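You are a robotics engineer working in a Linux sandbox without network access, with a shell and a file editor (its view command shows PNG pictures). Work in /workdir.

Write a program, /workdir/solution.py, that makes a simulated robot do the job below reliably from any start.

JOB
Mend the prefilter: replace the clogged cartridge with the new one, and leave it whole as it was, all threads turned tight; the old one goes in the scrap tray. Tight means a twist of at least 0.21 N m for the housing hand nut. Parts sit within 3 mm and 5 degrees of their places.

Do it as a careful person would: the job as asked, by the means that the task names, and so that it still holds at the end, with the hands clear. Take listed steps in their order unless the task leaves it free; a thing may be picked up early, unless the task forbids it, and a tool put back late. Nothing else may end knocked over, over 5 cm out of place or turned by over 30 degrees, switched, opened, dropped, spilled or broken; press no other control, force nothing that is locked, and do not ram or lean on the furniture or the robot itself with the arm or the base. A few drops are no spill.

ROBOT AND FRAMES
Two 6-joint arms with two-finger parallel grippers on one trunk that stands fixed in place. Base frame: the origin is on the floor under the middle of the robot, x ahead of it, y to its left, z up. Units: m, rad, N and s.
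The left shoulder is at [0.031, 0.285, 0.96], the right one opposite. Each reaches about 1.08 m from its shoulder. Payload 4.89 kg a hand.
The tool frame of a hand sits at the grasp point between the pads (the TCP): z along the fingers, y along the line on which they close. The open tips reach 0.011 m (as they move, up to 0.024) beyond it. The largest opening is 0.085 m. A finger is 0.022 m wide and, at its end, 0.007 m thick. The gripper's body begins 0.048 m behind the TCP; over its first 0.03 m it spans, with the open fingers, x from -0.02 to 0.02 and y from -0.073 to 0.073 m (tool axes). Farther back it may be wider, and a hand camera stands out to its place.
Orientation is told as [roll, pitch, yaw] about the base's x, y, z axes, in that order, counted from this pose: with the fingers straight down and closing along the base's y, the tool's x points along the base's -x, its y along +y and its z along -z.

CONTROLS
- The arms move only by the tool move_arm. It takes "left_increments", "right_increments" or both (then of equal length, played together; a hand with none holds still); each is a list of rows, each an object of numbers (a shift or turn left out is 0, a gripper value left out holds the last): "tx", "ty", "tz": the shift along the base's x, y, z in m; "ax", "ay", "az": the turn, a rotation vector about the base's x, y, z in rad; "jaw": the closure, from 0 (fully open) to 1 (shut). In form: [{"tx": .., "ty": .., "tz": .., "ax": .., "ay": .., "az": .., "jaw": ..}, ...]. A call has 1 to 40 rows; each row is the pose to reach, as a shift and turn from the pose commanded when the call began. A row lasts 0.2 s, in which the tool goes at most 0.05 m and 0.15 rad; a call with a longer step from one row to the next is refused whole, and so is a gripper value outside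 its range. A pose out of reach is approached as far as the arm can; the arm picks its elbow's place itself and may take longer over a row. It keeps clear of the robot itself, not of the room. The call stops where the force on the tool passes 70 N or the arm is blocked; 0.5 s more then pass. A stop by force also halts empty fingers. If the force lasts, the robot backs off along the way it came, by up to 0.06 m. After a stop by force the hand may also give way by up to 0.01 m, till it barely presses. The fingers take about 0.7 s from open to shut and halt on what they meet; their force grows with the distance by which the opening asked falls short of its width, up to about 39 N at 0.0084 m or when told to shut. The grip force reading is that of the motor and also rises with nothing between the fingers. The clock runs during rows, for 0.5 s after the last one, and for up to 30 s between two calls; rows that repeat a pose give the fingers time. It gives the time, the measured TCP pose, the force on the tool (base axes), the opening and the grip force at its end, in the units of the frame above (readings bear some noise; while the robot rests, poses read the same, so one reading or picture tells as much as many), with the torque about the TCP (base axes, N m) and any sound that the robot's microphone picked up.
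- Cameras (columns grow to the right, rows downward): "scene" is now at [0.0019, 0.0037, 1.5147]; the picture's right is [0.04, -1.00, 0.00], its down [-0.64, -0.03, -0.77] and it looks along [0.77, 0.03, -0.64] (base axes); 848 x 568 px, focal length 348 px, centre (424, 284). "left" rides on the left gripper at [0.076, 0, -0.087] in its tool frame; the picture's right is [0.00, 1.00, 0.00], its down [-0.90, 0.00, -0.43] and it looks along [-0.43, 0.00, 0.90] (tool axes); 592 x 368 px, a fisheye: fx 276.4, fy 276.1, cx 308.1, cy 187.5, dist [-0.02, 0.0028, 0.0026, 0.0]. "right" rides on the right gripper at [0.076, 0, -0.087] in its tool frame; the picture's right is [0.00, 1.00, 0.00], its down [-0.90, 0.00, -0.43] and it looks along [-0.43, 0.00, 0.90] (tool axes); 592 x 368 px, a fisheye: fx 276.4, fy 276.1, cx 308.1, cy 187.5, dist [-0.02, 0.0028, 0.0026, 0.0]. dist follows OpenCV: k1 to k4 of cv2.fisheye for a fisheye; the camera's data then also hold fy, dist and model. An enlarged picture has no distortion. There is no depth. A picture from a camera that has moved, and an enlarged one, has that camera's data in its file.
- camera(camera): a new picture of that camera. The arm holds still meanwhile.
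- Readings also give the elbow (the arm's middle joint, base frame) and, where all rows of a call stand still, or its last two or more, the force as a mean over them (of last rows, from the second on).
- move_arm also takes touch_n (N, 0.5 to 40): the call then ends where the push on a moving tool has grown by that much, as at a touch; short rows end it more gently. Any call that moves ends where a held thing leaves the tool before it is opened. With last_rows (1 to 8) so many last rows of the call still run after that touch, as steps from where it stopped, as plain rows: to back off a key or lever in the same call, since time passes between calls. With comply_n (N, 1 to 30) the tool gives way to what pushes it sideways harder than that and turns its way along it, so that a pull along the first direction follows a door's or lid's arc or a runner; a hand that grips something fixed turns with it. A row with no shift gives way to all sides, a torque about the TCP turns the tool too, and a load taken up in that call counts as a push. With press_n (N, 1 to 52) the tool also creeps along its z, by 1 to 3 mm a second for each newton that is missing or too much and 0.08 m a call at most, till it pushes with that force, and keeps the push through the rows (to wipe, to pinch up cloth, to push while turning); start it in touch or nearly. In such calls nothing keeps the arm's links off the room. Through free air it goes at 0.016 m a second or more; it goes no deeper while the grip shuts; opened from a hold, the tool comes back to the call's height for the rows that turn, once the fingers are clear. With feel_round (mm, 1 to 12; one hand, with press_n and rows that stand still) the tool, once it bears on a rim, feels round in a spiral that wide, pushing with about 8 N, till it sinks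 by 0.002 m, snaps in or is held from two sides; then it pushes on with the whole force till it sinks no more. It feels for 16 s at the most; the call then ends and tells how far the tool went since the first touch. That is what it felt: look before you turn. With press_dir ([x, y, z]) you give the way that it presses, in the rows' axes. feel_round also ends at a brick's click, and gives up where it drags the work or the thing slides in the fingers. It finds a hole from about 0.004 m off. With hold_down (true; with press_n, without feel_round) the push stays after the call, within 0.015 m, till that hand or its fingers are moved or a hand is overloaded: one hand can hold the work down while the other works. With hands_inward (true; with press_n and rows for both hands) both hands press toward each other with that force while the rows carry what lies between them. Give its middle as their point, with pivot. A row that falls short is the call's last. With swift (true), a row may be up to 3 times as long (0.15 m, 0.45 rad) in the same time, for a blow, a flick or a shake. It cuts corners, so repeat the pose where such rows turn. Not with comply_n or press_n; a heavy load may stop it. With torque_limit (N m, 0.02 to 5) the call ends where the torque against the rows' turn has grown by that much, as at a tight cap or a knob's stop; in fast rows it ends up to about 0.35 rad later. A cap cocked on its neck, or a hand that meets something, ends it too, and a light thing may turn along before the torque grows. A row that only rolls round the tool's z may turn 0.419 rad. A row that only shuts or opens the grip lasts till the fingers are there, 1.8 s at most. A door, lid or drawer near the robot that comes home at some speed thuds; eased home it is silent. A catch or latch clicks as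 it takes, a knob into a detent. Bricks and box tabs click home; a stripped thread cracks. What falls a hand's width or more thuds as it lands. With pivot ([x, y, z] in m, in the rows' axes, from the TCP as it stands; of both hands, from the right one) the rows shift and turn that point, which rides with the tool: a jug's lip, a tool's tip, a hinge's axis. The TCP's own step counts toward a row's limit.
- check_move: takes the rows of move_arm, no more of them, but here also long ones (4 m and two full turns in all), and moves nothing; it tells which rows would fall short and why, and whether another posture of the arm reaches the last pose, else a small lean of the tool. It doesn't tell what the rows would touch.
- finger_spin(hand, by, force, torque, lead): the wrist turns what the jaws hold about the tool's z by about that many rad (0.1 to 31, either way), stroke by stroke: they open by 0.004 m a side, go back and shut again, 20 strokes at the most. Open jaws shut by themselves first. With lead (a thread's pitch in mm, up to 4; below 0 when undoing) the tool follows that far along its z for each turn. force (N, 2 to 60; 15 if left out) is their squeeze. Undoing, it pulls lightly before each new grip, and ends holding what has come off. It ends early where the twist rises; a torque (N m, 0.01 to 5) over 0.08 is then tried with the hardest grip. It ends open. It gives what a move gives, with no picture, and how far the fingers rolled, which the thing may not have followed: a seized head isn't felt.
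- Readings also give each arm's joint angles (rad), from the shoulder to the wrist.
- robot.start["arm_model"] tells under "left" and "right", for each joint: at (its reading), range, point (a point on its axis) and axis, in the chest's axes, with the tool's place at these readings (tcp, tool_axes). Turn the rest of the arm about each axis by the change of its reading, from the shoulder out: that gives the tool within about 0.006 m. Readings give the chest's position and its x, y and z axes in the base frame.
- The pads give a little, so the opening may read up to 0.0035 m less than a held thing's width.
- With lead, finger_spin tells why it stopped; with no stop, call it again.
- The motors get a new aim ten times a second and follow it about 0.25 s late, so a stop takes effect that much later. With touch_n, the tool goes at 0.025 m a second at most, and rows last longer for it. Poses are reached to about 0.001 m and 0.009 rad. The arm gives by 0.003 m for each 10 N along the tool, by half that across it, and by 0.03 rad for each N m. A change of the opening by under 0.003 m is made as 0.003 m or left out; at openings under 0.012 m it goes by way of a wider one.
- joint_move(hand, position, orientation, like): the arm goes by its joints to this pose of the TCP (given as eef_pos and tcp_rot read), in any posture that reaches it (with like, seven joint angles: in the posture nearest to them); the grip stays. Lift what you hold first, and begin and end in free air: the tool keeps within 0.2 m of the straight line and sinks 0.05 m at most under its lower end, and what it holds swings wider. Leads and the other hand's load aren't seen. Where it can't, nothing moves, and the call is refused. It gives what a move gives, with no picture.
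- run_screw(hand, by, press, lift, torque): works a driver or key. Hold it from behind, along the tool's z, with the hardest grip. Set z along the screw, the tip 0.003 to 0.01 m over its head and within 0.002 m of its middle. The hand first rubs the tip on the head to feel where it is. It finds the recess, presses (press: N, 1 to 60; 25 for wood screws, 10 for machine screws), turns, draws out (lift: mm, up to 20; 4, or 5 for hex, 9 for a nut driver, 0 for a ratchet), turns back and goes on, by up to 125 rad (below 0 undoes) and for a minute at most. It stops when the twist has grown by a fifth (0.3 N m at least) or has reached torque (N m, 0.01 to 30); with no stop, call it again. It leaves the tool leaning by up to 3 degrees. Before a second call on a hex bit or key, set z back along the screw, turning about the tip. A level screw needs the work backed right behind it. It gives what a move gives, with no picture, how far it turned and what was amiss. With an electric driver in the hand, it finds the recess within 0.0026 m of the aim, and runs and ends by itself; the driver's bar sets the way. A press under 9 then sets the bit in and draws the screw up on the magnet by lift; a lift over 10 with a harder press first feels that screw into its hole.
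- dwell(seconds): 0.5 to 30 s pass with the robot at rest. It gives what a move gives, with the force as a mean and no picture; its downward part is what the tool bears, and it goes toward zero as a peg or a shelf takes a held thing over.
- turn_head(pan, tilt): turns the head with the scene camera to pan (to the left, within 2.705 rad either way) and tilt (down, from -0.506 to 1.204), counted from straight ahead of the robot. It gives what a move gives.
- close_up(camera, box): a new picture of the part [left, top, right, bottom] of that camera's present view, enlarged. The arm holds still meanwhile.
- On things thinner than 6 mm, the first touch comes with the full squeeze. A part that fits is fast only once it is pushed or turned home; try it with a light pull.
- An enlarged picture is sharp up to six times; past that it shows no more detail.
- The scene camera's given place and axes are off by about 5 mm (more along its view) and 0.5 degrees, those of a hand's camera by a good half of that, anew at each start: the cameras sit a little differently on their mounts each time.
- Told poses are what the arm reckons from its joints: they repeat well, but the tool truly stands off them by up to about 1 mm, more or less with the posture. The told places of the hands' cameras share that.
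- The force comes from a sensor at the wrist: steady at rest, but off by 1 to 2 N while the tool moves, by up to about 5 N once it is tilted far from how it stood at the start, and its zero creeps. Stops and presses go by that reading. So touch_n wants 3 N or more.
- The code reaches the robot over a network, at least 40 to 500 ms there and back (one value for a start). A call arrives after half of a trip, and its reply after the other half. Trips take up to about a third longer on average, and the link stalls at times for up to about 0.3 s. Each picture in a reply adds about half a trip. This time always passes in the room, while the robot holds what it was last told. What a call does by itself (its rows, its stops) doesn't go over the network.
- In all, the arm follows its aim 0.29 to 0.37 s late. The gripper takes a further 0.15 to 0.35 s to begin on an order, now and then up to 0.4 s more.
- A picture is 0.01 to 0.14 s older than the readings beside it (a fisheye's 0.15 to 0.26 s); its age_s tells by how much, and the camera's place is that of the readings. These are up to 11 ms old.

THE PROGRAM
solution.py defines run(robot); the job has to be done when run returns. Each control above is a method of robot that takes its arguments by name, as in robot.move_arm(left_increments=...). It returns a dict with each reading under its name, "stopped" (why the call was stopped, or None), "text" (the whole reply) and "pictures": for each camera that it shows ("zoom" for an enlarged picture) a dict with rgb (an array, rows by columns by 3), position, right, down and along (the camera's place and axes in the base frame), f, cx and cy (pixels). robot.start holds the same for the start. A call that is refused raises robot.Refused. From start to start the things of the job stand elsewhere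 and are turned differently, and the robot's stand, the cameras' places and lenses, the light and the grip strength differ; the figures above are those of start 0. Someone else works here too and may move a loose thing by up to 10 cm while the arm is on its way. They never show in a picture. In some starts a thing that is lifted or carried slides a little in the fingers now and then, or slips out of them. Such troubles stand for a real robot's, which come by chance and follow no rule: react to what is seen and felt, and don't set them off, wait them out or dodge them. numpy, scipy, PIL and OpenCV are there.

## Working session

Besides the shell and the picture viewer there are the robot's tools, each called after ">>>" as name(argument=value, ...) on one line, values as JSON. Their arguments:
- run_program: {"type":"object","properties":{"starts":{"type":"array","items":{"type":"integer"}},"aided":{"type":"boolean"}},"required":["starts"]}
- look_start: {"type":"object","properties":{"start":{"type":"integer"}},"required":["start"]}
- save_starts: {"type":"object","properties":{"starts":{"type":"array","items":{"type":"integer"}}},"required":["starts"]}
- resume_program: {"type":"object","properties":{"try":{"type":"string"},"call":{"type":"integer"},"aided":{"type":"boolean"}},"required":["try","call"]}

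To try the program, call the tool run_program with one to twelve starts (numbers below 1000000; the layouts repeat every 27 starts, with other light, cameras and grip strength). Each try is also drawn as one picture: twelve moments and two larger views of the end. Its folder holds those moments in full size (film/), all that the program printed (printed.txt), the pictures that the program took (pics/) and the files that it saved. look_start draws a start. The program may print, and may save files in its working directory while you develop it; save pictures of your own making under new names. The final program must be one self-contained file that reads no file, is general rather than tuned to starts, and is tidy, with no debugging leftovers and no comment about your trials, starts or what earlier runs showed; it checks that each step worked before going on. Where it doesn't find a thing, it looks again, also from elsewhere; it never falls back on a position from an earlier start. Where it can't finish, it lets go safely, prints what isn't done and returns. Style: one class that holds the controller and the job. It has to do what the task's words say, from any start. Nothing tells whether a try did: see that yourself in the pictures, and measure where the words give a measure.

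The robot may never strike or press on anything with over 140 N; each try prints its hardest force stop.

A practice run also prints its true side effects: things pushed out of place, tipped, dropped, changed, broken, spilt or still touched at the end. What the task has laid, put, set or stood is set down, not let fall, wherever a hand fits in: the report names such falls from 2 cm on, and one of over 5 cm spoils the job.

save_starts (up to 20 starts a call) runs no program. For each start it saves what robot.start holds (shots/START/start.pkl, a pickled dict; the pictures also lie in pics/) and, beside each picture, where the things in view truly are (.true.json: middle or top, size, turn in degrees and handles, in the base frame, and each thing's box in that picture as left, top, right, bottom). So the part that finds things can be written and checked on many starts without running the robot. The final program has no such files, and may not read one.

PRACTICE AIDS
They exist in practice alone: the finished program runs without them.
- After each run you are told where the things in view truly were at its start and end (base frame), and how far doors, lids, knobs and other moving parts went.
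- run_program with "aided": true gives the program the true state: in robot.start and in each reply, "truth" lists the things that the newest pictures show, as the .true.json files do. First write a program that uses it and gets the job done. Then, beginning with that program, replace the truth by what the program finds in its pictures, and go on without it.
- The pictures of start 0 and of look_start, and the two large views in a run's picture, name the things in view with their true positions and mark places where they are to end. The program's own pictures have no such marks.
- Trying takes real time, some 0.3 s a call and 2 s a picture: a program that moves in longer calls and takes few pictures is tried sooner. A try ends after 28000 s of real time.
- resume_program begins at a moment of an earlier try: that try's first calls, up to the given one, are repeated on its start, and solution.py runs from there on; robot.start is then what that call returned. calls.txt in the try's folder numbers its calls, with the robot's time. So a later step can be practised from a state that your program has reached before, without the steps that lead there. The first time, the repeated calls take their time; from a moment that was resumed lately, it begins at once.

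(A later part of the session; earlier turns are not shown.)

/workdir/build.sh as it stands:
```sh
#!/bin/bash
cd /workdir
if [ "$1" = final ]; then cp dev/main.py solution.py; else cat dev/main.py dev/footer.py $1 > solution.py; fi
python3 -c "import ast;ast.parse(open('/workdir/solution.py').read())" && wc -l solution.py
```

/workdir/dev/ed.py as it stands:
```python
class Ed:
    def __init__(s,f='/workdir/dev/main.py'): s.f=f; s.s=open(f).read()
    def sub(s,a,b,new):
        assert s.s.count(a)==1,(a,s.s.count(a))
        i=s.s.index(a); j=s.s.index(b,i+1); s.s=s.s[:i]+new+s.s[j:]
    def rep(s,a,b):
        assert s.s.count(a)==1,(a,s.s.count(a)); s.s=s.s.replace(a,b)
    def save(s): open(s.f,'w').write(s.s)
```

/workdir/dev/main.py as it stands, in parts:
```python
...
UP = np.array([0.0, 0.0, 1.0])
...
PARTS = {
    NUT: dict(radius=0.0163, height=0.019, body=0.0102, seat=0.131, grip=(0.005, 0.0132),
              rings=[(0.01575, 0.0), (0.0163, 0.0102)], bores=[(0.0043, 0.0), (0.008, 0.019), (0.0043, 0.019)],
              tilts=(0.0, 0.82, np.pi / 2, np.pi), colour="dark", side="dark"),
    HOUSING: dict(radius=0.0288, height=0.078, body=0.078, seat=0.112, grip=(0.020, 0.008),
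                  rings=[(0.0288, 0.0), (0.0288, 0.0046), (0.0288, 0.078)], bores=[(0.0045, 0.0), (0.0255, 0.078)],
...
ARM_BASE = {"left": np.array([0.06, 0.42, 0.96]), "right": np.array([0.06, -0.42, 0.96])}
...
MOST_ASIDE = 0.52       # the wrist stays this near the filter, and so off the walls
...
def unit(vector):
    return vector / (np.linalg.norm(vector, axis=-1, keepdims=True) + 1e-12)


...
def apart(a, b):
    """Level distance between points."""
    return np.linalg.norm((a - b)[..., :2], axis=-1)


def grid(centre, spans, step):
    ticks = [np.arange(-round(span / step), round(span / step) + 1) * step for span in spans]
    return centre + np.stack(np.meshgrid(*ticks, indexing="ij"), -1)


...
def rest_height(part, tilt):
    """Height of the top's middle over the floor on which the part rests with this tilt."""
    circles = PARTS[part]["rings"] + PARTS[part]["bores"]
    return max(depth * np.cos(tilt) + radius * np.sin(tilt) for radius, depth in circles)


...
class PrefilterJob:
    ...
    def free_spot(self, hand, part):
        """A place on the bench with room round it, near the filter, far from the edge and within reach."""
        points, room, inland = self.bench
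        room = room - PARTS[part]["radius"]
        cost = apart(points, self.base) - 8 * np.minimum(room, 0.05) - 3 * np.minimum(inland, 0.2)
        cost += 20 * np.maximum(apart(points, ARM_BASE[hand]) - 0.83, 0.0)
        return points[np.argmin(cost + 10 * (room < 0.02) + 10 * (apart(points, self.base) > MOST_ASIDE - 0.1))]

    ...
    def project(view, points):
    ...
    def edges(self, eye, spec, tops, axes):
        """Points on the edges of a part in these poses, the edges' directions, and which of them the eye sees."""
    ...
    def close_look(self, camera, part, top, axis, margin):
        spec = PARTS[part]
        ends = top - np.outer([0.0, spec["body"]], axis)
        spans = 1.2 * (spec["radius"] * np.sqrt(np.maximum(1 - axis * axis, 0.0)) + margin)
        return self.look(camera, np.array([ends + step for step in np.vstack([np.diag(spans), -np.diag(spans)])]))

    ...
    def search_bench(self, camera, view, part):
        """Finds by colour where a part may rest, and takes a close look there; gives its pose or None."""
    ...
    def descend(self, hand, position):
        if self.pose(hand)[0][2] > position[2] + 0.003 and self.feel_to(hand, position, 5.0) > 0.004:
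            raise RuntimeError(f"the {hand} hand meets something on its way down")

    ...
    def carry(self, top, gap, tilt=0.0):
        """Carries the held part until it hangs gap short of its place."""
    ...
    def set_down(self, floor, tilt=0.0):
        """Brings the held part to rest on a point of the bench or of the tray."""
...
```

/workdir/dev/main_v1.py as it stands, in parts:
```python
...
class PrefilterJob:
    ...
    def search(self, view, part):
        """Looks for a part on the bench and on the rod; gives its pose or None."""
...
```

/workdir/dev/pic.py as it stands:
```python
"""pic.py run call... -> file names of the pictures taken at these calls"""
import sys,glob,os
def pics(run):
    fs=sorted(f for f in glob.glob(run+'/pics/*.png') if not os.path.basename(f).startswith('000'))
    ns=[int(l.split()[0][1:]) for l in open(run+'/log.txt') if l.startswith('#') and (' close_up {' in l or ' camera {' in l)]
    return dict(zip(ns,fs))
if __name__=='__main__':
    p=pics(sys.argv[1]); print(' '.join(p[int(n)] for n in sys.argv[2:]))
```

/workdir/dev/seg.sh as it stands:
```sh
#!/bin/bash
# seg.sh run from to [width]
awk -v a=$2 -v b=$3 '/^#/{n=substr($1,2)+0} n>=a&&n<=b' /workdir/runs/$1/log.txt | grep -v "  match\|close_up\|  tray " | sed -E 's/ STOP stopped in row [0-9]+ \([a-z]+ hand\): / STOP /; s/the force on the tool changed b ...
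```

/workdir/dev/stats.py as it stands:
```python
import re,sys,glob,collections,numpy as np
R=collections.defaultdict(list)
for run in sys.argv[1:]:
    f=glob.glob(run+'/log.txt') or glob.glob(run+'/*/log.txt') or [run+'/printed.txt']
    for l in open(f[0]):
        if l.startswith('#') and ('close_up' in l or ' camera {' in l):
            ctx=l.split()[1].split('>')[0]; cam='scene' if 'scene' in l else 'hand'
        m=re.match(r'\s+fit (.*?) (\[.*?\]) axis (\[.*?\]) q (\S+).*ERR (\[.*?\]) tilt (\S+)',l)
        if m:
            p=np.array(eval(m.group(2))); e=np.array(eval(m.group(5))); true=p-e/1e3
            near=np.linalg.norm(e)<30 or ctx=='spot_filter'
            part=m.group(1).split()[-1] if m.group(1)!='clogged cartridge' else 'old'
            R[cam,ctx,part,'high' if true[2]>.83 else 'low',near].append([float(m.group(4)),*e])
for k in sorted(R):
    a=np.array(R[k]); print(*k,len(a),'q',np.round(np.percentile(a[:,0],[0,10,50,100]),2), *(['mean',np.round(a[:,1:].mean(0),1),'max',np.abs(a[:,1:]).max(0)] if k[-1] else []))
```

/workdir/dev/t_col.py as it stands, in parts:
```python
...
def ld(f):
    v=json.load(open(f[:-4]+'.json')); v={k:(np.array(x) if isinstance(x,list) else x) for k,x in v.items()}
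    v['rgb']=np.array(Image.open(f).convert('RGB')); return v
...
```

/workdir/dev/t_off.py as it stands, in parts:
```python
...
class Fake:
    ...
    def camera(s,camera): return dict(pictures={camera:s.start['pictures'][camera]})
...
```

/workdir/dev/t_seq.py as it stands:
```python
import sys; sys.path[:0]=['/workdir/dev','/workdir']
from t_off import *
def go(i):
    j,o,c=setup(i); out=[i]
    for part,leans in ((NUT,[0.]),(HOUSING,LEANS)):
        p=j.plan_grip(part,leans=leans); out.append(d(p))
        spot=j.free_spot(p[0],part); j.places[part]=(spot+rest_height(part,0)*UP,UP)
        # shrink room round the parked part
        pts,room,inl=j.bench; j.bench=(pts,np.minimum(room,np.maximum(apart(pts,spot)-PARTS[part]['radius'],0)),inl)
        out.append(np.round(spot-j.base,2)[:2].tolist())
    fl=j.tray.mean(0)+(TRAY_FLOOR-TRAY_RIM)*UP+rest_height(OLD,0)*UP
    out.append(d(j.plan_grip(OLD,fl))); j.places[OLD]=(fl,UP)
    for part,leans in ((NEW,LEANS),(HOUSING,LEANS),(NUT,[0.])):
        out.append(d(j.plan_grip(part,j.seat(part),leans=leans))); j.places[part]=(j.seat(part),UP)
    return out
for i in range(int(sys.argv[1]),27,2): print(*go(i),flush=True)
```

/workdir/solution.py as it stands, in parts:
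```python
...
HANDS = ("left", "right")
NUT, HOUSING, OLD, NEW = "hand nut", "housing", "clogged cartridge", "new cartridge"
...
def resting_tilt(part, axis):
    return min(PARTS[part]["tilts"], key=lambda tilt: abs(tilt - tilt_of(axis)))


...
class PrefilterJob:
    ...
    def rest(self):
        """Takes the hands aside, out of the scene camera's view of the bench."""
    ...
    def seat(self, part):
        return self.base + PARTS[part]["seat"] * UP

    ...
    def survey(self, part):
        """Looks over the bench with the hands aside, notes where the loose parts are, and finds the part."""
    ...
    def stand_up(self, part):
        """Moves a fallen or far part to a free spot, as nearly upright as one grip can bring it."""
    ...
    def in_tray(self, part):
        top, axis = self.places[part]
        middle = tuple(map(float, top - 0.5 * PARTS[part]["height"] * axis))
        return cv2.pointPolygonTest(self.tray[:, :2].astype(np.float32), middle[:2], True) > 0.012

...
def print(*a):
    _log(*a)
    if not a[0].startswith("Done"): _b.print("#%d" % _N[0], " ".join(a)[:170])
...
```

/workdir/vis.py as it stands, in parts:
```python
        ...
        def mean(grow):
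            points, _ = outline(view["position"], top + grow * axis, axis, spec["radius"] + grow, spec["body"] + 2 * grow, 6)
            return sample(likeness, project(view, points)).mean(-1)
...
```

```bash
cd /workdir && n=$(grep -B1 "moved \[1.2, 0.0, -15.5" runs/018_start101/log.txt | head -1 | cut -d' ' -f1 | tr -d '#'); dev/seg.sh 018_start101 $((n-6)) $((n+4)) 150; echo; n=$(grep -B1 "moved \[1.6, 0.2, 4.9" runs/018_start105/log.txt | head -1 | cut -d' ' -f1 | tr -d '#'); dev/seg.sh 018_start105 $((n-14)) $((n+6)) 150; python3 dev/stats.py 018 | tail -30
```

```text
#120 264.1 scrap>approach>go L p[0.8486,-0.0592,0.8278] r[0.003,-0.162,-0.422] F[-0.5,-0.2,-0.1] Tz0.01 w0.0612
#121 266.3 scrap>lift>set_jaws L p[0.8486,-0.0592,0.8277] r[0.003,-0.162,-0.422] F[-0.8,0.1,-0.6] Tz0.02 w0.0424
#122 267.9 scrap>lift>feel_to L p[0.8487,-0.059,0.8431] r[0.003,-0.164,-0.422] F[-0.5,-0.3,0.6] Tz0.02 w0.042
#123 270.6 lift>rise>go L p[0.8483,-0.059,0.9373] r[0.003,-0.162,-0.422] F[-0.7,-0.1,-2.3] Tz-0.01 w0.042
#124 275.2 carry>travel>go L p[0.8438,0.1373,0.9392] r[-0.002,-0.159,-0.211] F[-0.8,-0.3,-1.6] Tz-0.02 w0.042
#125 280.8 carry>descend>feel_to L p[0.8431,0.1373,0.8236] r[-0.002,-0.159,-0.211] F[-0.8,0.2,-1.6] Tz0.01 w0.042
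     fit clogged cartridge [0.8454, 0.1371, 0.8177] axis [-0.001, 0.002] q 0.76 moved [1.2, 0.0, -15.5] 
#127 283.3 set_down>line_up>go L p[0.8433,0.1373,0.8333] r[-0.002,-0.159,-0.211] F[-0.9,0.2,-1.9] Tz-0.01 w0.042
#128 285.2 scrap>set_down>feel_to L p[0.843,0.1371,0.813] r[-0.002,-0.161,-0.211] F[-1.1,-0.3,0.7] Tz0.0 w0.042 STOP touch
#129 286.6 set_down>release>set_jaws L p[0.843,0.137,0.813] r[0.007,-0.159,-0.213] F[-0.7,0.2,0.0] Tz0.0 w0.0612
#130 288.8 travel>rise>go L p[0.8431,0.1372,0.9233] r[0.007,-0.159,-0.213] F[-0.7,0.1,-0.5] Tz-0.01 w0.0612

#58 142.9 regrip>roll_to>sweep L p[0.8007,-0.01,0.8868] r[-0.003,-0.003,-3.067] F[-0.9,-0.7,0.2] Tz0.0 w0.0444
#59 144.5 unscrew>regrip>go L p[0.8004,-0.0097,0.8848] r[-0.004,0.005,-3.073] F[-0.2,-0.4,0.1] Tz0.0 w0.0444
#60 146.9 unscrew>regrip>set_jaws L p[0.8004,-0.0099,0.8848] r[-0.002,0.005,-3.073] F[-0.5,-0.9,-0.1] Tz-0.01 w0.0297
#61 151.5 lift>unscrew>sweep L p[0.8003,-0.0103,0.8858] r[0.003,0.007,2.335] F[0.7,-3.4,-3.7] Tz-0.04 w0.0297
#62 156.6 regrip>roll_to>sweep L p[0.8007,-0.0094,0.8877] r[-0.002,0.0,-3.077] F[0.0,-0.3,0.4] Tz0.01 w0.0444
#63 158.2 unscrew>regrip>go L p[0.8007,-0.0105,0.8854] r[-0.001,0.0,-3.067] F[-0.4,-0.1,0.6] Tz0.01 w0.0444
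#64 159.9 unscrew>regrip>set_jaws L p[0.8007,-0.01,0.8854] r[-0.001,0.0,-3.067] F[-1.2,1.1,0.4] Tz-0.01 w0.0297
#65 164.6 lift>unscrew>sweep L p[0.8005,-0.01,0.8885] r[0.002,0.0,2.336] F[0.1,-0.4,-0.4] Tz0.0 w0.0297
#66 166.3 lift>unscrew>feel_to L p[0.8006,-0.0101,0.9026] r[0.002,0.0,2.336] F[0.2,-0.2,-0.2] Tz0.02 w0.0297
#67 168.0 lift>rise>go L p[0.8006,-0.0099,0.9143] r[0.002,0.0,2.336] F[-0.4,-0.9,-0.1] Tz0.0 w0.0293
#68 172.0 carry>travel>go L p[0.8009,-0.01,0.9142] r[0.002,0.002,0.995] F[-0.5,-0.4,-0.3] Tz-0.01 w0.0293
#69 176.0 carry>travel>go L p[0.8004,-0.01,0.9141] r[0.0,0.003,-0.349] F[-0.5,-0.2,-0.3] Tz0.01 w0.0293
#70 183.9 carry>travel>go L p[0.8837,0.3528,0.9141] r[-0.005,-0.009,0.11] F[0.0,-0.6,-0.3] Tz0.0 w0.0293
#71 189.9 carry>descend>feel_to L p[0.8843,0.3533,0.7939] r[-0.005,-0.009,0.11] F[0.2,-0.5,0.8] Tz0.02 w0.0293
     fit hand nut [0.8862, 0.3535, 0.7903] axis [0.0, 0.005] q 0.72 moved [1.6, 0.2, 4.9] 
#73 192.6 set_down>line_up>go L p[0.8828,0.3526,0.7833] r[0.004,-0.009,0.11] F[-0.6,-0.4,0.3] Tz0.01 w0.0293
#74 194.7 park>set_down>feel_to L p[0.883,0.3524,0.7626] r[0.004,-0.009,0.11] F[0.1,-0.2,1.1] Tz0.01 w0.0293 STOP touch
#75 196.6 set_down>release>set_jaws L p[0.883,0.3524,0.7626] r[0.004,-0.009,0.11] F[-0.1,-0.3,0.4] Tz0.0 w0.0504
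#76 198.4 stands_at>rise>go L p[0.8832,0.3526,0.8002] r[0.004,-0.009,0.11] F[-0.4,-0.3,-0.1] Tz0.0 w0.0504
     fit hand nut [0.8852, 0.3529, 0.7588] axis [0.0, 0.0] q 0.83 moved [0.6, -0.2, -1.2] 
Done: undo the hand nut
#78 201.7 travel>rise>go L p[0.8824,0.3522,0.924] r[0.004,-0.009,0.11] F[0.1,0.1,0.0] Tz0.0 w0.0504Traceback (most recent call last):
  File "/workdir/dev/stats.py", line 5, in <module>
    for l in open(f[0]):
             ~~~~^^^^^^
FileNotFoundError: [Errno 2] No such file or directory: '018/printed.txt'
```

```bash
cd /workdir && python3 - <<'E'
import sys; sys.path[:0]=['dev']
from ed import Ed
e=Ed()
e.rep("""CARRY_PACE = 0.012      # m in a row, with a part in the hand
""","""CARRY_PACE = 0.012      # m in a row, with a part in the hand
SLIDE = 0.026           # room for a part to slide down in the fingers
""")
e.rep("frame @ held[3])[0] - 0.016, -0.045)","frame @ held[3])[0] - SLIDE, -0.045)")
e.rep("""max(PARTS[part]["height"], 0.05) + 0.008]""","""max(PARTS[part]["height"], 0.04) + SLIDE - 0.008]""")
e.rep("""        top, axis = position + frame @ point, frame @ axis
        view = self.close_look(hand, part, top, axis, 0.016)
        shifts = grid(np.zeros(3), (0.012, 0.0, 0.014), 0.001).reshape(-1, 3) @ frame.T
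""","""        slide = min(SLIDE, PARTS[part]["body"])
        top, axis = position + frame @ point - 0.4 * slide * UP, frame @ axis
        view = self.close_look(hand, part, top, axis, 0.018)
        shifts = grid(np.zeros(3), (0.012, 0.0, 0.008 + 0.4 * slide), 0.001).reshape(-1, 3) @ frame.T
""")
e.rep("""        self.carry(top, gap)
        for caught""","""        self.carry(top, gap + SLIDE - 0.012)
        for caught""")
e.rep("""        self.descend(hand, position + (gap + 0.005) * UP)
""","""        self.descend(hand, position + gap * UP)
""")
e.rep("""        self.carry(floor + rest_height(part, tilt) * UP, 0.02, tilt)
""","""        self.carry(floor + rest_height(part, tilt) * UP, SLIDE, tilt)
""")
e.rep("""            place = self.free_spot(hand, part) + rest_height(part, tilt) * UP if goal is None else goal
""","""            spot, drawback = self.free_spot(hand, part)
            place, drawback = (spot + rest_height(part, tilt) * UP, drawback) if goal is None else (goal, 0.0)
""")
e.rep("""cost += apart(top, ARM_BASE[hand]) + apart(top, place)""","""cost += apart(top, ARM_BASE[hand]) + apart(top, place) + 2 * drawback""")
e.sub('''        """A place on the bench with room round it''','''    # ------------------------------------------------------------------ pictures''','''        """A place on the bench with room round it, near the filter and far from the edge, and how far it falls short."""
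        points, room, inland = self.bench
        room = room - PARTS[part]["radius"]
        drawback = 8 * np.maximum(0.05 - room, 0.0) + 3 * np.maximum(0.2 - inland, 0.0) + 10 * (room < 0.02)
        drawback += 20 * np.maximum(apart(points, ARM_BASE[hand]) - 0.83, 0.0)
        drawback += 10 * (apart(points, self.base) > MOST_ASIDE - 0.1)
        best = np.argmin(drawback + apart(points, self.base))
        return points[best], drawback[best]

''')
e.rep("self.set_down(self.free_spot(*self.held[:2]), tilt)","self.set_down(self.free_spot(*self.held[:2])[0], tilt)")
e.rep("""    def search_bench(self, camera, view, part):
""","""    def search_bench(self, camera, view, part, sought=True):
""")
e.rep("""            if sights and tilt == 0 and part not in self.upset:
                break
""","""            if tilt == 0 and part not in self.upset and (sights or not sought):
                break
""")
e.rep("sight = self.search_bench(camera, view, other)","sight = self.search_bench(camera, view, other, sought=False)")
e.save()
E
sed -i 's/spot=j.free_spot(p\[0\],part)/spot=j.free_spot(p[0],part)[0]/' dev/t_seq.py
(python3 dev/t_seq.py 0 > /tmp/a0 2>&1 &  python3 dev/t_seq.py 1 > /tmp/a1 2>&1; wait); cat /tmp/a0 /tmp/a1 | sort -n | tr -d "'"; for f in runs/017*/log.txt; do grep -B1 "TEST DROP" $f | sed -E 's/^(#[0-9]+).*/\1/; s/.*TEST DROP//' | tr '\n' ' ' | sed "s|^|${f:5:11} |"; echo; done; ls runs/017_start29
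```

```text
0 (r, 0.31, -0.0) [0.02, -0.25] (r, 0.31, 0.08) [0.04, -0.34] (l, -0.31, 0.08) (r, 0.1, 0.08) (r, -0.1, 0.08) (r, -0.0, -0.0)
1 (r, 0.31, -0.0) [0.03, -0.14] (r, 0.31, -0.0) [0.02, -0.27] (l, -0.42, -0.0) (r, 0.52, -0.0) (r, -0.0, -0.0) (r, 0.1, -0.0)
2 (l, -0.21, -0.0) [0.04, 0.36] (l, -0.21, -0.0) [-0.06, 0.14] (l, -0.21, 0.08) (r, 0.21, 0.4) (l, -0.1, -0.0) (l, 0.21, -0.0)
3 (r, 0.31, -0.0) [0.01, -0.15] (r, 0.31, 0.08) [0.01, -0.24] (l, -0.42, 0.16) (r, 0.21, -0.0) (r, -0.0, 0.08) (r, 0.1, -0.0)
4 (r, 0.31, -0.0) [0.06, -0.12] (r, 0.31, -0.0) [0.02, -0.29] (l, -0.42, -0.0) (r, -0.0, -0.0) (r, -0.1, -0.0) (r, 0.1, -0.0)
5 (l, -0.21, -0.0) [-0.07, -0.09] (l, -0.21, -0.0) [-0.08, 0.0] (l, -0.21, -0.0) (l, -0.1, -0.0) (l, -0.31, -0.0) (l, 0.21, -0.0)
6 (r, 0.42, -0.0) [0.08, -0.11] (r, 0.42, -0.0) [0.03, -0.19] (l, -0.42, -0.0) (r, 0.42, -0.0) (r, 0.1, -0.0) (r, 0.21, -0.0)
7 (r, 0.31, -0.0) [0.02, -0.24] (r, 0.31, -0.0) [0.12, -0.26] (l, -0.42, -0.0) (r, 0.1, -0.0) (r, -0.0, -0.0) (r, -0.0, -0.0)
8 (l, -0.31, -0.0) [0.05, 0.13] (l, -0.31, -0.0) [-0.07, 0.12] (l, -0.31, -0.0) (l, -0.52, -0.0) (l, -0.21, -0.0) (l, -0.21, -0.0)
9 (l, -0.31, -0.0) [0.04, 0.31] (l, -0.31, 0.08) [0.03, 0.41] (l, -0.31, 0.08) (r, 0.21, 0.16) (l, 0.21, 0.08) (l, 0.1, -0.0)
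10 (r, 0.21, -0.0) [0.07, -0.14] (r, 0.21, -0.0) [0.02, -0.23] (r, 0.21, 0.16) (r, 0.1, -0.0) (r, -0.1, -0.0) (r, -0.0, -0.0)
11 (l, -0.31, -0.0) [0.09, 0.33] (l, -0.31, -0.0) [0.03, 0.41] (l, -0.31, -0.0) (l, -0.52, -0.0) (l, 0.21, -0.0) (l, 0.1, -0.0)
12 (r, 0.31, -0.0) [0.05, -0.13] (r, 0.31, -0.0) [0.04, -0.3] (l, -0.42, 0.08) (r, -0.0, -0.0) (r, -0.1, -0.0) (r, 0.1, -0.0)
13 (l, -0.21, -0.0) [0.02, 0.13] (l, -0.21, -0.0) [-0.05, 0.11] (l, -0.21, -0.0) (l, -0.94, 0.08) (l, -0.1, -0.0) (l, -0.94, -0.0)
14 (r, 0.21, -0.0) [0.07, -0.13] (r, 0.21, -0.0) [0.04, -0.22] (r, 0.21, 0.08) (r, 0.1, -0.0) (r, -0.1, -0.0) (r, 0.1, -0.0)
15 (r, 0.31, -0.0) [0.07, -0.23] (r, 0.31, -0.0) [0.01, -0.31] (l, -0.42, 0.08) (r, 0.21, -0.0) (r, -0.0, -0.0) (r, 0.1, -0.0)
16 (r, 0.31, -0.0) [0.05, -0.12] (r, 0.31, -0.0) [0.06, -0.3] (l, -0.42, 0.08) (r, 0.1, -0.0) (r, -0.1, -0.0) (r, 0.1, -0.0)
17 (l, -0.31, -0.0) [0.03, 0.38] (l, -0.31, 0.08) [-0.09, -0.07] (l, -0.31, 0.08) (r, 0.21, 0.26) (l, -0.42, 0.08) (l, 0.21, -0.0)
18 (r, 0.31, -0.0) [0.02, -0.16] (r, 0.31, 0.08) [0.04, -0.36] (l, -0.42, 0.16) (r, -0.0, -0.0) (r, -0.21, 0.08) (r, 0.1, -0.0)
19 (r, 0.21, -0.0) [0.04, -0.26] (r, 0.21, -0.0) [0.08, -0.35] (r, 0.21, 0.08) (r, -0.0, -0.0) (r, -0.21, -0.0) (r, -0.1, -0.0)
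20 (r, 0.31, -0.0) [0.0, -0.26] (r, 0.31, 0.08) [0.04, -0.34] (l, -0.42, 0.16) (r, 0.1, -0.0) (r, -0.1, 0.08) (r, -0.0, -0.0)
21 (l, -0.31, -0.0) [-0.0, 0.12] (l, -0.31, 0.08) [0.04, 0.41] (l, -0.31, 0.08) (r, 0.1, 0.16) (l, 0.21, 0.08) (l, -0.63, -0.0)
22 (r, 0.31, -0.0) [0.04, -0.14] (r, 0.31, -0.0) [0.11, -0.2] (l, -0.42, -0.0) (r, 0.1, -0.0) (r, -0.0, -0.0) (r, 0.1, -0.0)
23 (r, 0.31, -0.0) [0.03, -0.25] (r, 0.31, 0.08) [0.02, -0.34] (l, -0.42, 0.16) (r, 0.1, -0.0) (r, -0.1, 0.08) (r, -0.0, -0.0)
24 (r, 0.31, -0.0) [0.04, -0.24] (r, 0.31, -0.0) [0.08, -0.32] (l, -0.42, -0.0) (r, 0.21, -0.0) (r, -0.1, -0.0) (r, -0.0, -0.0)
25 (l, -0.31, -0.0) [0.0, 0.13] (l, -0.31, 0.08) [-0.09, 0.11] (l, -0.31, 0.08) (l, -0.52, 0.16) (l, -0.21, 0.08) (l, -0.84, -0.0)
26 (r, 0.31, -0.0) [0.03, -0.15] (r, 0.31, -0.0) [0.02, -0.35] (l, -0.42, -0.0) (r, -0.0, -0.0) (r, -0.1, -0.0) (r, 0.21, -0.0)
017_start27 #70  hand nut row 2/10 -> [1.026, -0.129, 0.749] tilt 0 -- #263  hand nut row 1/8 -> [1.027, -0.13, 0.749] tilt 0 
017_start28 #123  clogged cartridge row 1/10 -> [0.842, 0.275, 0.765] tilt 90 -- #198  housing row 3/9 -> [0.819, -0.244, 0.923] tilt 0 
017_start29 #73  hand nut row 1/6 -> [0.829, 0.321, 0.75] tilt 180 -- #142  clogged cartridge row 3/8 -> [0.907, 0.391, 0.772] tilt 0 -- #206  new cartridge row 0/9 -> [0.984, -0.258, 0.761] tilt 90 
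017_start30 #125  clogged cartridge row 1/9 -> [1.016, 0.047, 0.761] tilt 90 -- #144  clogged cartridge row 3/8 -> [1.017, 0.048, 0.77] tilt 91 
017_start31 #72  hand nut row 0/6 -> [0.892, 0.138, 0.749] tilt 0 -- #109  housing row 0/7 -> [0.749, -0.063, 0.832] tilt 12 
017_start33 #71  hand nut row 1/6 -> [0.831, -0.116, 0.749] tilt 0 -- #186  new cartridge row 2/8 -> [0.672, -0.032, 0.764] tilt 84 
017_start34 #123  clogged cartridge row 3/9 -> [0.323, -0.263, 0.021] tilt 90 
017_start35 #75  hand nut row 1/6 -> [0.814, 0.19, 0.752] tilt 47 -- #110  housing row 1/6 -> [-0.056, 0.723, 0.029] tilt 90 
017_start36 #72  hand nut row 7/12 -> [0.934, 0.292, 0.752] tilt 47 -- #110  housing row 2/12 -> [0.823, 0.21, 0.773] tilt 90 
017_start37 #72  hand nut row 1/7 -> [0.836, -0.375, 0.752] tilt 47 -- #149  clogged cartridge row 4/10 -> [0.816, 0.154, 0.765] tilt 90 
017_start38 #75  hand nut row 2/11 -> [0.933, 0.316, 0.755] tilt 90 
017_start39 #71  hand nut row 0/6 -> [0.811, -0.18, 0.752] tilt 47 -- #106  housing row 6/11 -> [0.814, -0.317, 0.779] tilt 0 -- #148  clogged cartridge row 2/8 -> [0.781, 0.107, 0.765] tilt 90 -- #243  new cartridge row 2/8 -> [0.816, -0.263, 0.772] tilt 0 -- #391  hand nut row 1/8 -> [0.824, -0.139, 0.75] tilt 180 
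calls.txt
film.png
log.txt
printed.txt
solution.py
```

```bash
cd /workdir && cat > dev/mkresume.py <<'E'
"""mkresume.py run call [last_step] -> solution.py that goes on from that call"""
import sys,re,subprocess
run,call=sys.argv[1],int(sys.argv[2]); last=int(sys.argv[3]) if len(sys.argv)>3 else 99
L=open('/workdir/runs/%s/log.txt'%run).read().split('\n')
k=next(i for i,l in enumerate(L) if l.startswith('#%d '%call)); err={}; done=0
for l in L[:k]:
    m=re.search(r'calibrate (\w+) (\[.*?\]) base (\[.*?\])',l)
    if m: err[m[1]]=eval(m[2]); base=eval(m[3])
    done+=l.startswith('Done')
up=set()
for l in L[:k+2]:
    m=re.search(r'TEST DROP (.*?) row|the (hand nut|housing|new cartridge|clogged cartridge) has slipped',l)
    if m: up={m[1] or m[2]}
open('/workdir/dev/resume_extra.py','w').write(f'''

def run(robot):
    start = dict(robot.start); start["pictures"] = {{}}
    start.update({{k: v for k, v in robot.dwell(seconds=0.5).items() if k != "pictures"}})
    for name in ("scene", *HANDS):
        start["pictures"][name] = robot.camera(camera=name)["pictures"][name]
    class R:
        def __getattr__(s, k): return start if k == "start" else getattr(robot, k)
    job = PrefilterJob(R())
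    job.base = np.array({base}); job.upset = {up}
    job.camera_errors.update({{k: np.array(v) * 1e-3 for k, v in {err}.items()}})
    on = [OLD, HOUSING, NUT][:max(5 - {done}, 0)] if {done} < 5 else [NEW, HOUSING][:{done} - 5]
    job.places = {{p: (job.seat(p), UP) for p in on}}
    count, attempt = [0], job.attempt
    def attempt2(name, step):
        count[0] += 1
        return True if count[0] <= {done} or {last} < count[0] < 9 else attempt(name, step)
    job.attempt = attempt2
    if {int(len(sys.argv)>4)}:
        job.attempt("x", lambda: True); attempt("stand up", lambda: _upright(job, list(job.upset)[0])); job.rest()
    else:
        job.run()
def _upright(job, part):
    for _ in range(4):
        job.survey(part)
        if resting_tilt(part, job.places[part][1]) == 0 and not job.in_tray(part): return True
        job.stand_up(part)
''')
subprocess.run(['/workdir/build.sh','dev/resume_extra.py']); print(base,err,done,up)
E
python3 dev/mkresume.py 017_start29 73 3 up; head -3 runs/017_start29/calls.txt | cut -c1-200; sed -n 70,76p runs/017_start29/calls.txt | cut -c1-120
```

```text
1159 solution.py
[0.8502, 0.0901, 0.7402] {'left': [4.25, -0.58, -1.22], 'scene': [-2.39, -1.22, 9.65], 'right': [-1.15, -0.95, 2.67]} 2 {'hand nut'}
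1 2.1 s move_arm
2 5.1 s move_arm
3 6.2 s turn_head
70 161.9 s move_arm
71 163.9 s move_arm
72 167.5 s dwell
73 167.5 s camera
74 169.0 s move_arm
75 172.5 s move_arm
76 172.6 s close_up
```

>>> resume_program(try="017_start29", call=73, aided=true)

```text
start 29: the program ran to its end; ended at 181 s after 15 calls; force stops 0; side effects: none; picture: runs/019_start29/film.png
truly, at the start (base frame, m): new cartridge middle [0.928, -0.109, 0.772], turned -105.0 degrees; filter housing middle [0.85, 0.09, 0.813], turned -90.0 degrees; housing hand nut middle [0.85, 0.09, 0.861], turned -90.0 degrees; scrap tray inside top [0.933, 0.272, 0.744], turned -4.0 degrees
truly, at the end (base frame, m): new cartridge middle [0.928, -0.109, 0.772], turned -105.0 degrees; filter housing middle [0.85, 0.09, 0.813], turned -90.0 degrees; housing hand nut middle [0.829, 0.321, 0.75], turned 39.0 degrees; scrap tray inside top [0.933, 0.272, 0.744], turned -4.0 degrees
```

```bash
cd /workdir && cut -c1-200 runs/019_start29/log.txt; ls runs/019_start29/pics
```

```text
#1 170.4 travel>rise>go L p[0.8021,0.2102,0.9227] r[-0.002,0.005,-0.11] F[-0.2,0.4,0.2] Tz-0.01 w0.0408
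#2 174.0 rest>travel>go L p[0.5102,0.3896,1.1204] r[-0.002,0.002,-0.002] F[0.3,0.3,-0.1] Tz-0.02 w0.0408
#3  viewpoints>overview>look close_up {'camera': 'scene','box': [188,230,591,345]}
     tray True [0.939, 0.275, 0.77] [0.147, 0.146] [0.933, 0.272, 0.755] pipes [0.0, -1.0, 0.0]
#4  inspect>close_look>look close_up {'camera': 'scene','box': [374,229,424,279]}
     fit hand nut [0.8511, 0.0925, 0.9153] axis [0.176, 0.052] q 0.20 moved [0.9, 2.4, 24.1] ERR [22.1, -228.5, 156.3] tilt 180
     match hand nut [0.8232, 0.3181, 0.7592] [0.0, 0.0, 1.0] score 0.99 err [-5.8, -2.9, 0.2]
#5  inspect>close_look>look close_up {'camera': 'scene','box': [304,267,354,317]}
     fit hand nut [0.8223, 0.3178, 0.7592] axis [0.0, 0.0] q 0.69 moved [-0.9, -0.3, 0.0] ERR [-6.7, -3.2, 0.2] tilt 180
     match hand nut [0.8223, 0.3178, 0.7592] [0.0, 0.0, 1.0] score 0.99 err [-6.7, -3.2, 0.2]
     match hand nut [0.819, 0.3186, 0.7591] [-0.23, 0.7, 0.68] score 0.90 err [-10.0, -2.4, 0.1]
#6  inspect>close_look>look close_up {'camera': 'scene','box': [310,271,360,321]}
     fit hand nut [0.8154, 0.3156, 0.7591] axis [-0.617, -0.319] q 0.58 moved [-4.8, 0.5, -0.0] ERR [-13.6, -5.4, 0.1] tilt 180
     match hand nut [0.8154, 0.3156, 0.7591] [-0.62, -0.32, 0.72] score 0.00 err [-13.6, -5.4, 0.1]
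     match hand nut [0.8107, 0.0523, 0.7591] [-0.7, 0.23, 0.68] score 0.54 err [-18.3, -268.7, 0.1]
#7  inspect>close_look>look close_up {'camera': 'scene','box': [393,273,443,323]}
     fit hand nut [0.812, 0.0557, 0.7591] axis [0.684, -0.16] q 0.46 moved [-2.2, 4.6, -0.0] ERR [-17.0, -265.3, 0.1] tilt 180
     match hand nut [0.812, 0.0557, 0.7591] [0.68, -0.16, 0.71] score -0.11 err [-17.0, -265.3, 0.1]
     match hand nut [0.8137, 0.1303, 0.7591] [-0.7, 0.23, 0.68] score 0.48 err [-15.3, -190.7, 0.1]
#8  inspect>close_look>look close_up {'camera': 'scene','box': [368,272,418,322]}
     fit hand nut [0.8088, 0.1234, 0.7591] axis [0.684, 0.0] q 0.55 moved [-8.4, -5.7, -0.0] ERR [-20.2, -197.6, 0.1] tilt 180
     match hand nut [0.8088, 0.1234, 0.7591] [0.68, 0.0, 0.73] score -0.33 err [-20.2, -197.6, 0.1]
     match hand nut [0.8213, 0.3181, 0.7565] [0.81, 0.59, 0.0] score 0.95 err [-7.7, -2.9, -2.5]
#9  inspect>close_look>look close_up {'camera': 'scene','box': [310,270,360,320]}
     fit hand nut [0.8252, 0.3191, 0.7565] axis [0.916, 0.391] q 0.56 moved [8.0, 4.0, 0.0] ERR [-3.8, -1.9, -2.5] tilt 180
     match hand nut [0.8252, 0.3191, 0.7565] [0.92, 0.39, 0.08] score 0.98 err [-3.8, -1.9, -2.5]
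     match hand nut [0.8322, 0.3211, 0.7402] [0.0, 0.0, -1.0] score 0.99 err [3.2, 0.1, -18.8]
#10  inspect>close_look>look close_up {'camera': 'scene','box': [305,268,355,318]}
     fit hand nut [0.8313, 0.3215, 0.7402] axis [0.0, 0.0] q 0.70 moved [-0.9, 0.4, 0.0] ERR [2.3, 0.5, -18.8] tilt 180
     match hand nut [0.8313, 0.3215, 0.7402] [0.0, 0.0, -1.0] score 0.99 err [2.3, 0.5, -18.8]
     match new cartridge [0.9282, -0.1079, 0.8042] [0.0, 0.0, 1.0] score 0.92 err [0.2, 1.1, 0.2]
#11  inspect>close_look>look close_up {'camera': 'scene','box': [436,236,486,286]}
     fit new cartridge [0.927, -0.1083, 0.8042] axis [0.0, 0.0] q 0.73 moved [-1.2, -0.4, -0.0] ERR [-1.0, 0.7, 0.2] tilt 0
     match new cartridge [0.927, -0.1083, 0.8042] [0.0, 0.0, 1.0] score 0.92 err [-1.0, 0.7, 0.2]
Done: stand up
098_scene.json
098_scene.png
100_scene.json
100_scene.png
101_left.json
101_left.png
102_right.json
102_right.png
105_zoom.json
105_zoom.png
106_zoom.json
106_zoom.png
107_zoom.json
107_zoom.png
108_zoom.json
108_zoom.png
109_zoom.json
109_zoom.png
110_zoom.json
110_zoom.png
112_zoom.json
112_zoom.png
113_zoom.json
113_zoom.png
114_zoom.json
114_zoom.png
```

```bash
cd /workdir && cat > dev/over.py <<'E'
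import sys; sys.path[:0]=['/workdir/dev','/workdir']
from t_col import *
def overlay(v,part,top,axis,err=np.zeros(3),half=110,k=3,draw=True):
    j=PrefilterJob.__new__(PrefilterJob); j.base=None
    v=dict(v,position=v['position']-err); top=np.array(top); axis=unit(np.array(axis,float))
    p,d,s=j.edges(v['position'],PARTS[part],top[None],axis[None])
    px=j.project(v,p[0][s[0]]); c=px.mean(0).astype(int)
    im=cv2.copyMakeBorder(v['rgb'],half,half,half,half,0)[c[1]:c[1]+2*half,c[0]:c[0]+2*half]
    im=(255*(im/255.)**.55).astype(np.uint8)
    im=cv2.resize(im,None,fx=k,fy=k,interpolation=cv2.INTER_CUBIC)
    if draw:
        for u in (px-c+half+.5)*k: cv2.circle(im,tuple(int(a) for a in u),2,(255,0,0),-1)
    return im
E
python3 - <<'E'
import sys; sys.path[:0]=['/workdir/dev','/workdir']
from over import *
e=np.array([-2.39,-1.22,9.65])*1e-3
v=ld('/workdir/runs/019_start29/pics/113_zoom.png'); print(v['f'])
A=[overlay(v,NUT,[0.8313,0.3215,0.7402],[0,0,-1],e,80,3,False),overlay(v,NUT,[0.8313,0.3215,0.7402],[0,0,-1],e,80),overlay(v,NUT,[0.8223,0.3178,0.7592],[0,0,1],e,80)]
Image.fromarray(np.hstack(A)).save('/workdir/v/a.png')
E
```

```text
4022.3
```

View /workdir/v/a.png

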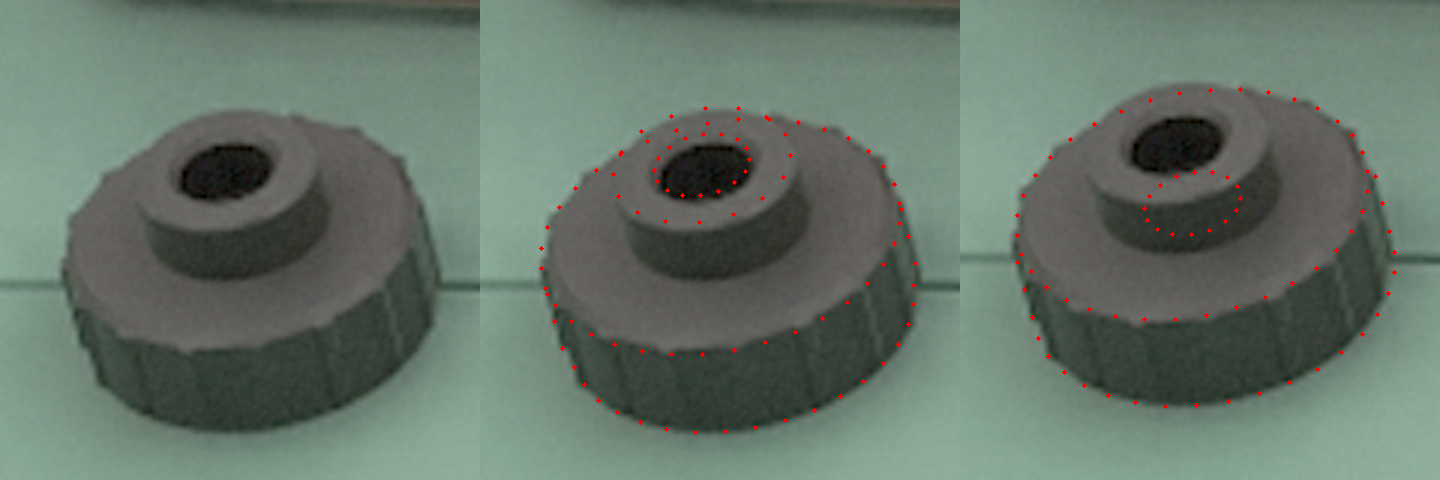

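```bash
cd /workdir && python3 - <<'E'
import sys; sys.path[:0]=['dev']
from ed import Ed
e=Ed()
e.rep("""            count = 36 if radius > 0.01 else 16
""","""            count = 36 if radius > 0.25 * spec["radius"] else 16
""")
e.rep("""            near = (np.cos(angle) > radius / distance) & ((radius, depth) in spec["rings"])
            rows.append(np.broadcast_arrays(angle, radius, depth, False, facing | near))
""","""            near = np.cos(angle) > radius / distance
            seen = facing | near if (radius, depth) in spec["rings"] else facing & (near | (depth in (0, spec["height"])))
            rows.append(np.broadcast_arrays(angle, radius, depth, False, seen))
""")
e.rep("""              rings=[(0.01575, 0.0), (0.0163, 0.0102)], bores=[(0.0043, 0.0), (0.008, 0.019), (0.0043, 0.019)],
""","""              rings=[(0.01575, 0.0), (0.0163, 0.0102)],
              bores=[(0.0043, 0.0), (0.0083, 0.0102), (0.0083, 0.019), (0.0043, 0.019)],
""")
e.save()
E
python3 dev/mkresume.py 017_start29 73 3 up
```

```text
1161 solution.py
[0.8502, 0.0901, 0.7402] {'left': [4.25, -0.58, -1.22], 'scene': [-2.39, -1.22, 9.65], 'right': [-1.15, -0.95, 2.67]} 2 {'hand nut'}
```

>>> resume_program(try="017_start29", call=73, aided=true)

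```text
start 29: the program ran to its end; ended at 341 s after 102 calls; force stops 0; side effects: none; picture: runs/020_start29/film.png
truly, at the start (base frame, m): new cartridge middle [0.928, -0.109, 0.772], turned -105.0 degrees; filter housing middle [0.85, 0.09, 0.813], turned -90.0 degrees; housing hand nut middle [0.85, 0.09, 0.861], turned -90.0 degrees; scrap tray inside top [0.933, 0.272, 0.744], turned -4.0 degrees
truly, at the end (base frame, m): new cartridge middle [0.928, -0.109, 0.772], turned -105.0 degrees; filter housing middle [0.85, 0.09, 0.813], turned -90.0 degrees; housing hand nut middle [0.829, 0.321, 0.75], turned 39.0 degrees; scrap tray inside top [0.933, 0.272, 0.744], turned -4.0 degrees
#20 Could not yet stand up: the left camera does not find the hand nut where it should be
#52 Could not yet stand up: the left camera does not find the hand nut where it should be
#85 Could not yet stand up: the left camera does not find the hand nut where it should be
```

```bash
cd /workdir && dev/seg.sh 020_start29 1 52 170 | head -70; sed -i "s|    return dict(zip(ns,fs))|    return dict(zip(ns,fs[-len(ns):]))|" dev/pic.py; python3 dev/pic.py runs/020_start29 20 52 85
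```

```text
#1 170.4 travel>rise>go L p[0.8022,0.2102,0.923] r[-0.002,0.005,-0.11] F[-0.2,0.4,0.2] Tz-0.01 w0.0408
#2 174.0 rest>travel>go L p[0.5098,0.3897,1.1195] r[-0.002,0.002,-0.002] F[0.4,0.3,-0.1] Tz-0.02 w0.0408
     fit hand nut [0.8502, 0.0897, 0.8674] axis [-0.017, 0.02] q 0.30 moved [-0.0, -0.4, -23.7] ERR [21.2, -231.3, 108.4] tilt 180
     fit hand nut [0.8222, 0.3178, 0.7592] axis [0.0, 0.0] q 0.58 moved [-1.0, -0.3, 0.0] ERR [-6.8, -3.2, 0.2] tilt 180
     fit hand nut [0.8281, 0.3201, 0.7592] axis [-0.586, -0.275] q 0.45 moved [7.9, 2.0, -0.0] ERR [-0.9, -0.9, 0.2] tilt 180
     fit hand nut [0.8103, 0.0648, 0.7592] axis [0.573, 0.464] q 0.47 moved [-3.9, 13.7, -0.0] ERR [-18.7, -256.2, 0.2] tilt 180
     fit hand nut [0.8403, 0.1278, 0.7592] axis [0.658, -0.35] q 0.38 moved [8.1, -13.3, -0.0] ERR [11.3, -193.2, 0.2] tilt 180
     fit hand nut [0.8143, 0.3148, 0.7565] axis [-0.926, -0.365] q 0.48 moved [-2.9, -0.3, 0.0] ERR [-14.7, -6.2, -2.5] tilt 180
     fit hand nut [0.8126, 0.0353, 0.7565] axis [0.024, -0.997] q 0.11 moved [-1.6, -12.7, 0.0] ERR [-16.4, -285.7, -2.5] tilt 180
     fit hand nut [0.8267, 0.0431, 0.7565] axis [0.998, -0.05] q 0.37 moved [-8.5, 4.1, 0.0] ERR [-2.3, -277.9, -2.5] tilt 180
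     fit hand nut [0.8305, 0.3211, 0.7402] axis [0.0, 0.0] q 0.68 moved [-1.7, -0.0, 0.0] ERR [1.5, 0.1, -18.8] tilt 180
     fit new cartridge [0.9269, -0.1083, 0.8042] axis [0.0, 0.0] q 0.71 moved [-1.3, -0.4, -0.0] ERR [-1.1, 0.7, 0.2] tilt 0
#14 190.2 stand_up>approach>set_jaws L p[0.5099,0.3897,1.1195] r[-0.002,0.002,0.007] F[0.4,0.0,0.1] Tz-0.02 w0.0508
#15 193.5 approach>travel>go L p[0.821,0.321,0.9234] r[0.007,-0.805,-0.004] F[-2.0,0.6,0.5] Tz-0.07 w0.0508
#16 199.5 approach>descend>feel_to L p[0.8207,0.3215,0.7996] r[0.007,-0.805,-0.004] F[-2.0,0.4,0.8] Tz-0.03 w0.0504
     fit hand nut [0.8276, 0.3207, 0.7403] axis [0.0, 0.0] q 0.55 moved [-2.9, -0.4, 0.1] ERR [-1.4, -0.3, -18.7] tilt 180
#18 201.9 stand_up>approach>go L p[0.8187,0.3207,0.7997] r[0.007,-0.805,-0.004] F[-1.6,0.3,0.9] Tz-0.02 w0.0508
#19 204.2 approach>descend>feel_to L p[0.8181,0.3204,0.7652] r[0.007,-0.805,-0.004] F[-1.7,0.4,0.8] Tz-0.04 w0.0504
     fit hand nut [0.8304, 0.3208, 0.7402] axis [0.0, 0.0] q 0.49 moved [2.8, 0.1, -0.2] ERR [1.4, -0.2, -18.8] tilt 180
Could not yet stand up: the left camera does not find the hand nut where it should be
#21 207.2 travel>rise>go L p[0.8181,0.3203,0.9229] r[0.007,-0.803,-0.004] F[-1.8,0.3,0.5] Tz-0.05 w0.0508
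#22 210.6 rest>travel>go L p[0.51,0.3905,1.1198] r[-0.008,0.0,-0.002] F[0.3,-0.2,0.1] Tz-0.02 w0.0508
     fit hand nut [0.8223, 0.3179, 0.7592] axis [0.0, 0.0] q 0.55 moved [-0.9, -0.2, 0.0] ERR [-6.7, -3.1, 0.2] tilt 180
     fit hand nut [0.8318, 0.0497, 0.7592] axis [0.0, 0.0] q 0.42 moved [14.6, -1.4, 0.0] ERR [2.8, -271.3, 0.2] tilt 180
     fit hand nut [0.8168, 0.3166, 0.7592] axis [-0.711, -0.174] q 0.49 moved [-3.4, -1.5, -0.0] ERR [-12.2, -4.4, 0.2] tilt 180
     fit hand nut [0.8171, 0.0579, 0.7592] axis [0.534, 0.486] q 0.53 moved [2.9, 6.8, -0.0] ERR [-11.9, -263.1, 0.2] tilt 180
     fit hand nut [0.8288, 0.1345, 0.7592] axis [0.652, -0.371] q 0.35 moved [14.6, 5.4, -0.0] ERR [-0.2, -186.5, 0.2] tilt 180
     fit hand nut [0.8147, 0.3141, 0.7565] axis [-0.885, -0.46] q 0.49 moved [-2.5, -1.0, 0.0] ERR [-14.3, -6.9, -2.5] tilt 180
     fit hand nut [0.8107, 0.0354, 0.7565] axis [0.03, -0.997] q 0.10 moved [-3.6, -12.7, 0.0] ERR [-18.3, -285.6, -2.5] tilt 180
     fit hand nut [0.8347, 0.0516, 0.7565] axis [-0.999, 0.013] q 0.35 moved [-0.5, 12.5, 0.0] ERR [5.7, -269.4, -2.5] tilt 180
     fit hand nut [0.8305, 0.3211, 0.7402] axis [0.0, 0.0] q 0.67 moved [-1.7, -0.0, 0.0] ERR [1.5, 0.1, -18.8] tilt 180
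     fit hand nut [0.8502, 0.0902, 0.8673] axis [0.0, 0.0] q 0.25 moved [0.0, 0.1, -23.9] ERR [21.2, -230.8, 108.3] tilt 180
     fit new cartridge [0.9268, -0.1082, 0.8042] axis [0.0, 0.0] q 0.72 moved [-1.4, -0.3, -0.0] ERR [-1.2, 0.8, 0.2] tilt 0
#35 227.9 viewpoints>travel>go L p[0.7301,0.3697,1.0202] r[0.002,-0.115,0.0] F[-0.4,0.3,0.4] Tz-0.01 w0.0508
#36  survey>viewpoints>look camera {'camera': 'left'}
     fit hand nut [0.8293, 0.3206, 0.7592] axis [0.0, 0.0] q 0.56 moved [3.1, -0.5, 0.0] ERR [0.3, -0.4, 0.2] tilt 180
     fit hand nut [0.8291, 0.3206, 0.7592] axis [-0.783, 0.077] q 0.44 moved [5.9, -0.5, -0.0] ERR [0.1, -0.4, 0.2] tilt 180
     fit hand nut [0.9846, 0.2603, 0.7632] axis [-0.693, 0.175] q 0.22 moved [-9.6, 5.2, 0.0] ERR [155.6, -60.7, 4.2] tilt 180
     fit hand nut [0.6921, -0.2681, 0.7592] axis [0.968, -0.149] q 0.43 moved [3.9, 19.8, -0.0] ERR [-136.9, -589.1, 0.2] tilt 180
     fit hand nut [0.8201, 0.323, 0.7565] axis [-1.0, 0.001] q 0.33 moved [-3.2, 2.0, 0.0] ERR [-8.9, 2.0, -2.5] tilt 180
     fit hand nut [0.6874, -0.2501, 0.7565] axis [0.994, 0.007] q 0.76 moved [-0.8, 34.8, 0.0] ERR [-141.6, -571.1, -2.5] tilt 180
     fit hand nut [0.9364, 0.2643, 0.7605] axis [-0.392, -0.919] q 0.50 moved [5.2, 3.2, -0.0] ERR [107.4, -56.7, 1.5] tilt 180
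     fit hand nut [0.8293, 0.3204, 0.7402] axis [0.0, 0.0] q 0.71 moved [0.1, -0.7, 0.0] ERR [0.3, -0.6, -18.8] tilt 180
#45 247.2 rest>travel>go L p[0.5099,0.3903,1.1199] r[-0.002,-0.002,0.0] F[0.1,0.5,0.1] Tz-0.02 w0.0508
#46 249.0 stand_up>approach>set_jaws L p[0.51,0.3903,1.1199] r[-0.002,0.0,0.0] F[0.3,0.3,0.0] Tz-0.02 w0.0508
#47 252.3 approach>travel>go L p[0.8191,0.3202,0.9237] r[-0.001,-0.799,0.005] F[-1.9,0.7,1.3] Tz-0.08 w0.0508
#48 258.3 approach>descend>feel_to L p[0.8199,0.3206,0.7989] r[-0.001,-0.799,0.005] F[-2.1,0.3,0.9] Tz-0.02 w0.0504
     fit hand nut [0.8317, 0.3212, 0.7387] axis [0.0, 0.0] q 0.55 moved [2.4, 0.8, -1.5] ERR [2.7, 0.2, -20.3] tilt 180
#50 260.7 stand_up>approach>go L p[0.8231,0.3213,0.799] r[-0.001,-0.799,0.005] F[-1.9,0.1,0.7] Tz-0.01 w0.0508
#51 263.1 approach>descend>feel_to L p[0.822,0.3211,0.7636] r[-0.001,-0.799,0.005] F[-1.8,0.1,1.3] Tz0.0 w0.0508
     fit hand nut [0.8284, 0.3207, 0.7405] axis [0.0, 0.0] q 0.47 moved [-3.2, -0.5, 1.8] ERR [-0.6, -0.3, -18.5] tilt 180
Could not yet stand up: the left camera does not find the hand nut where it should be
runs/020_start29/pics/126_zoom.png runs/020_start29/pics/163_zoom.png runs/020_start29/pics/199_zoom.png
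```

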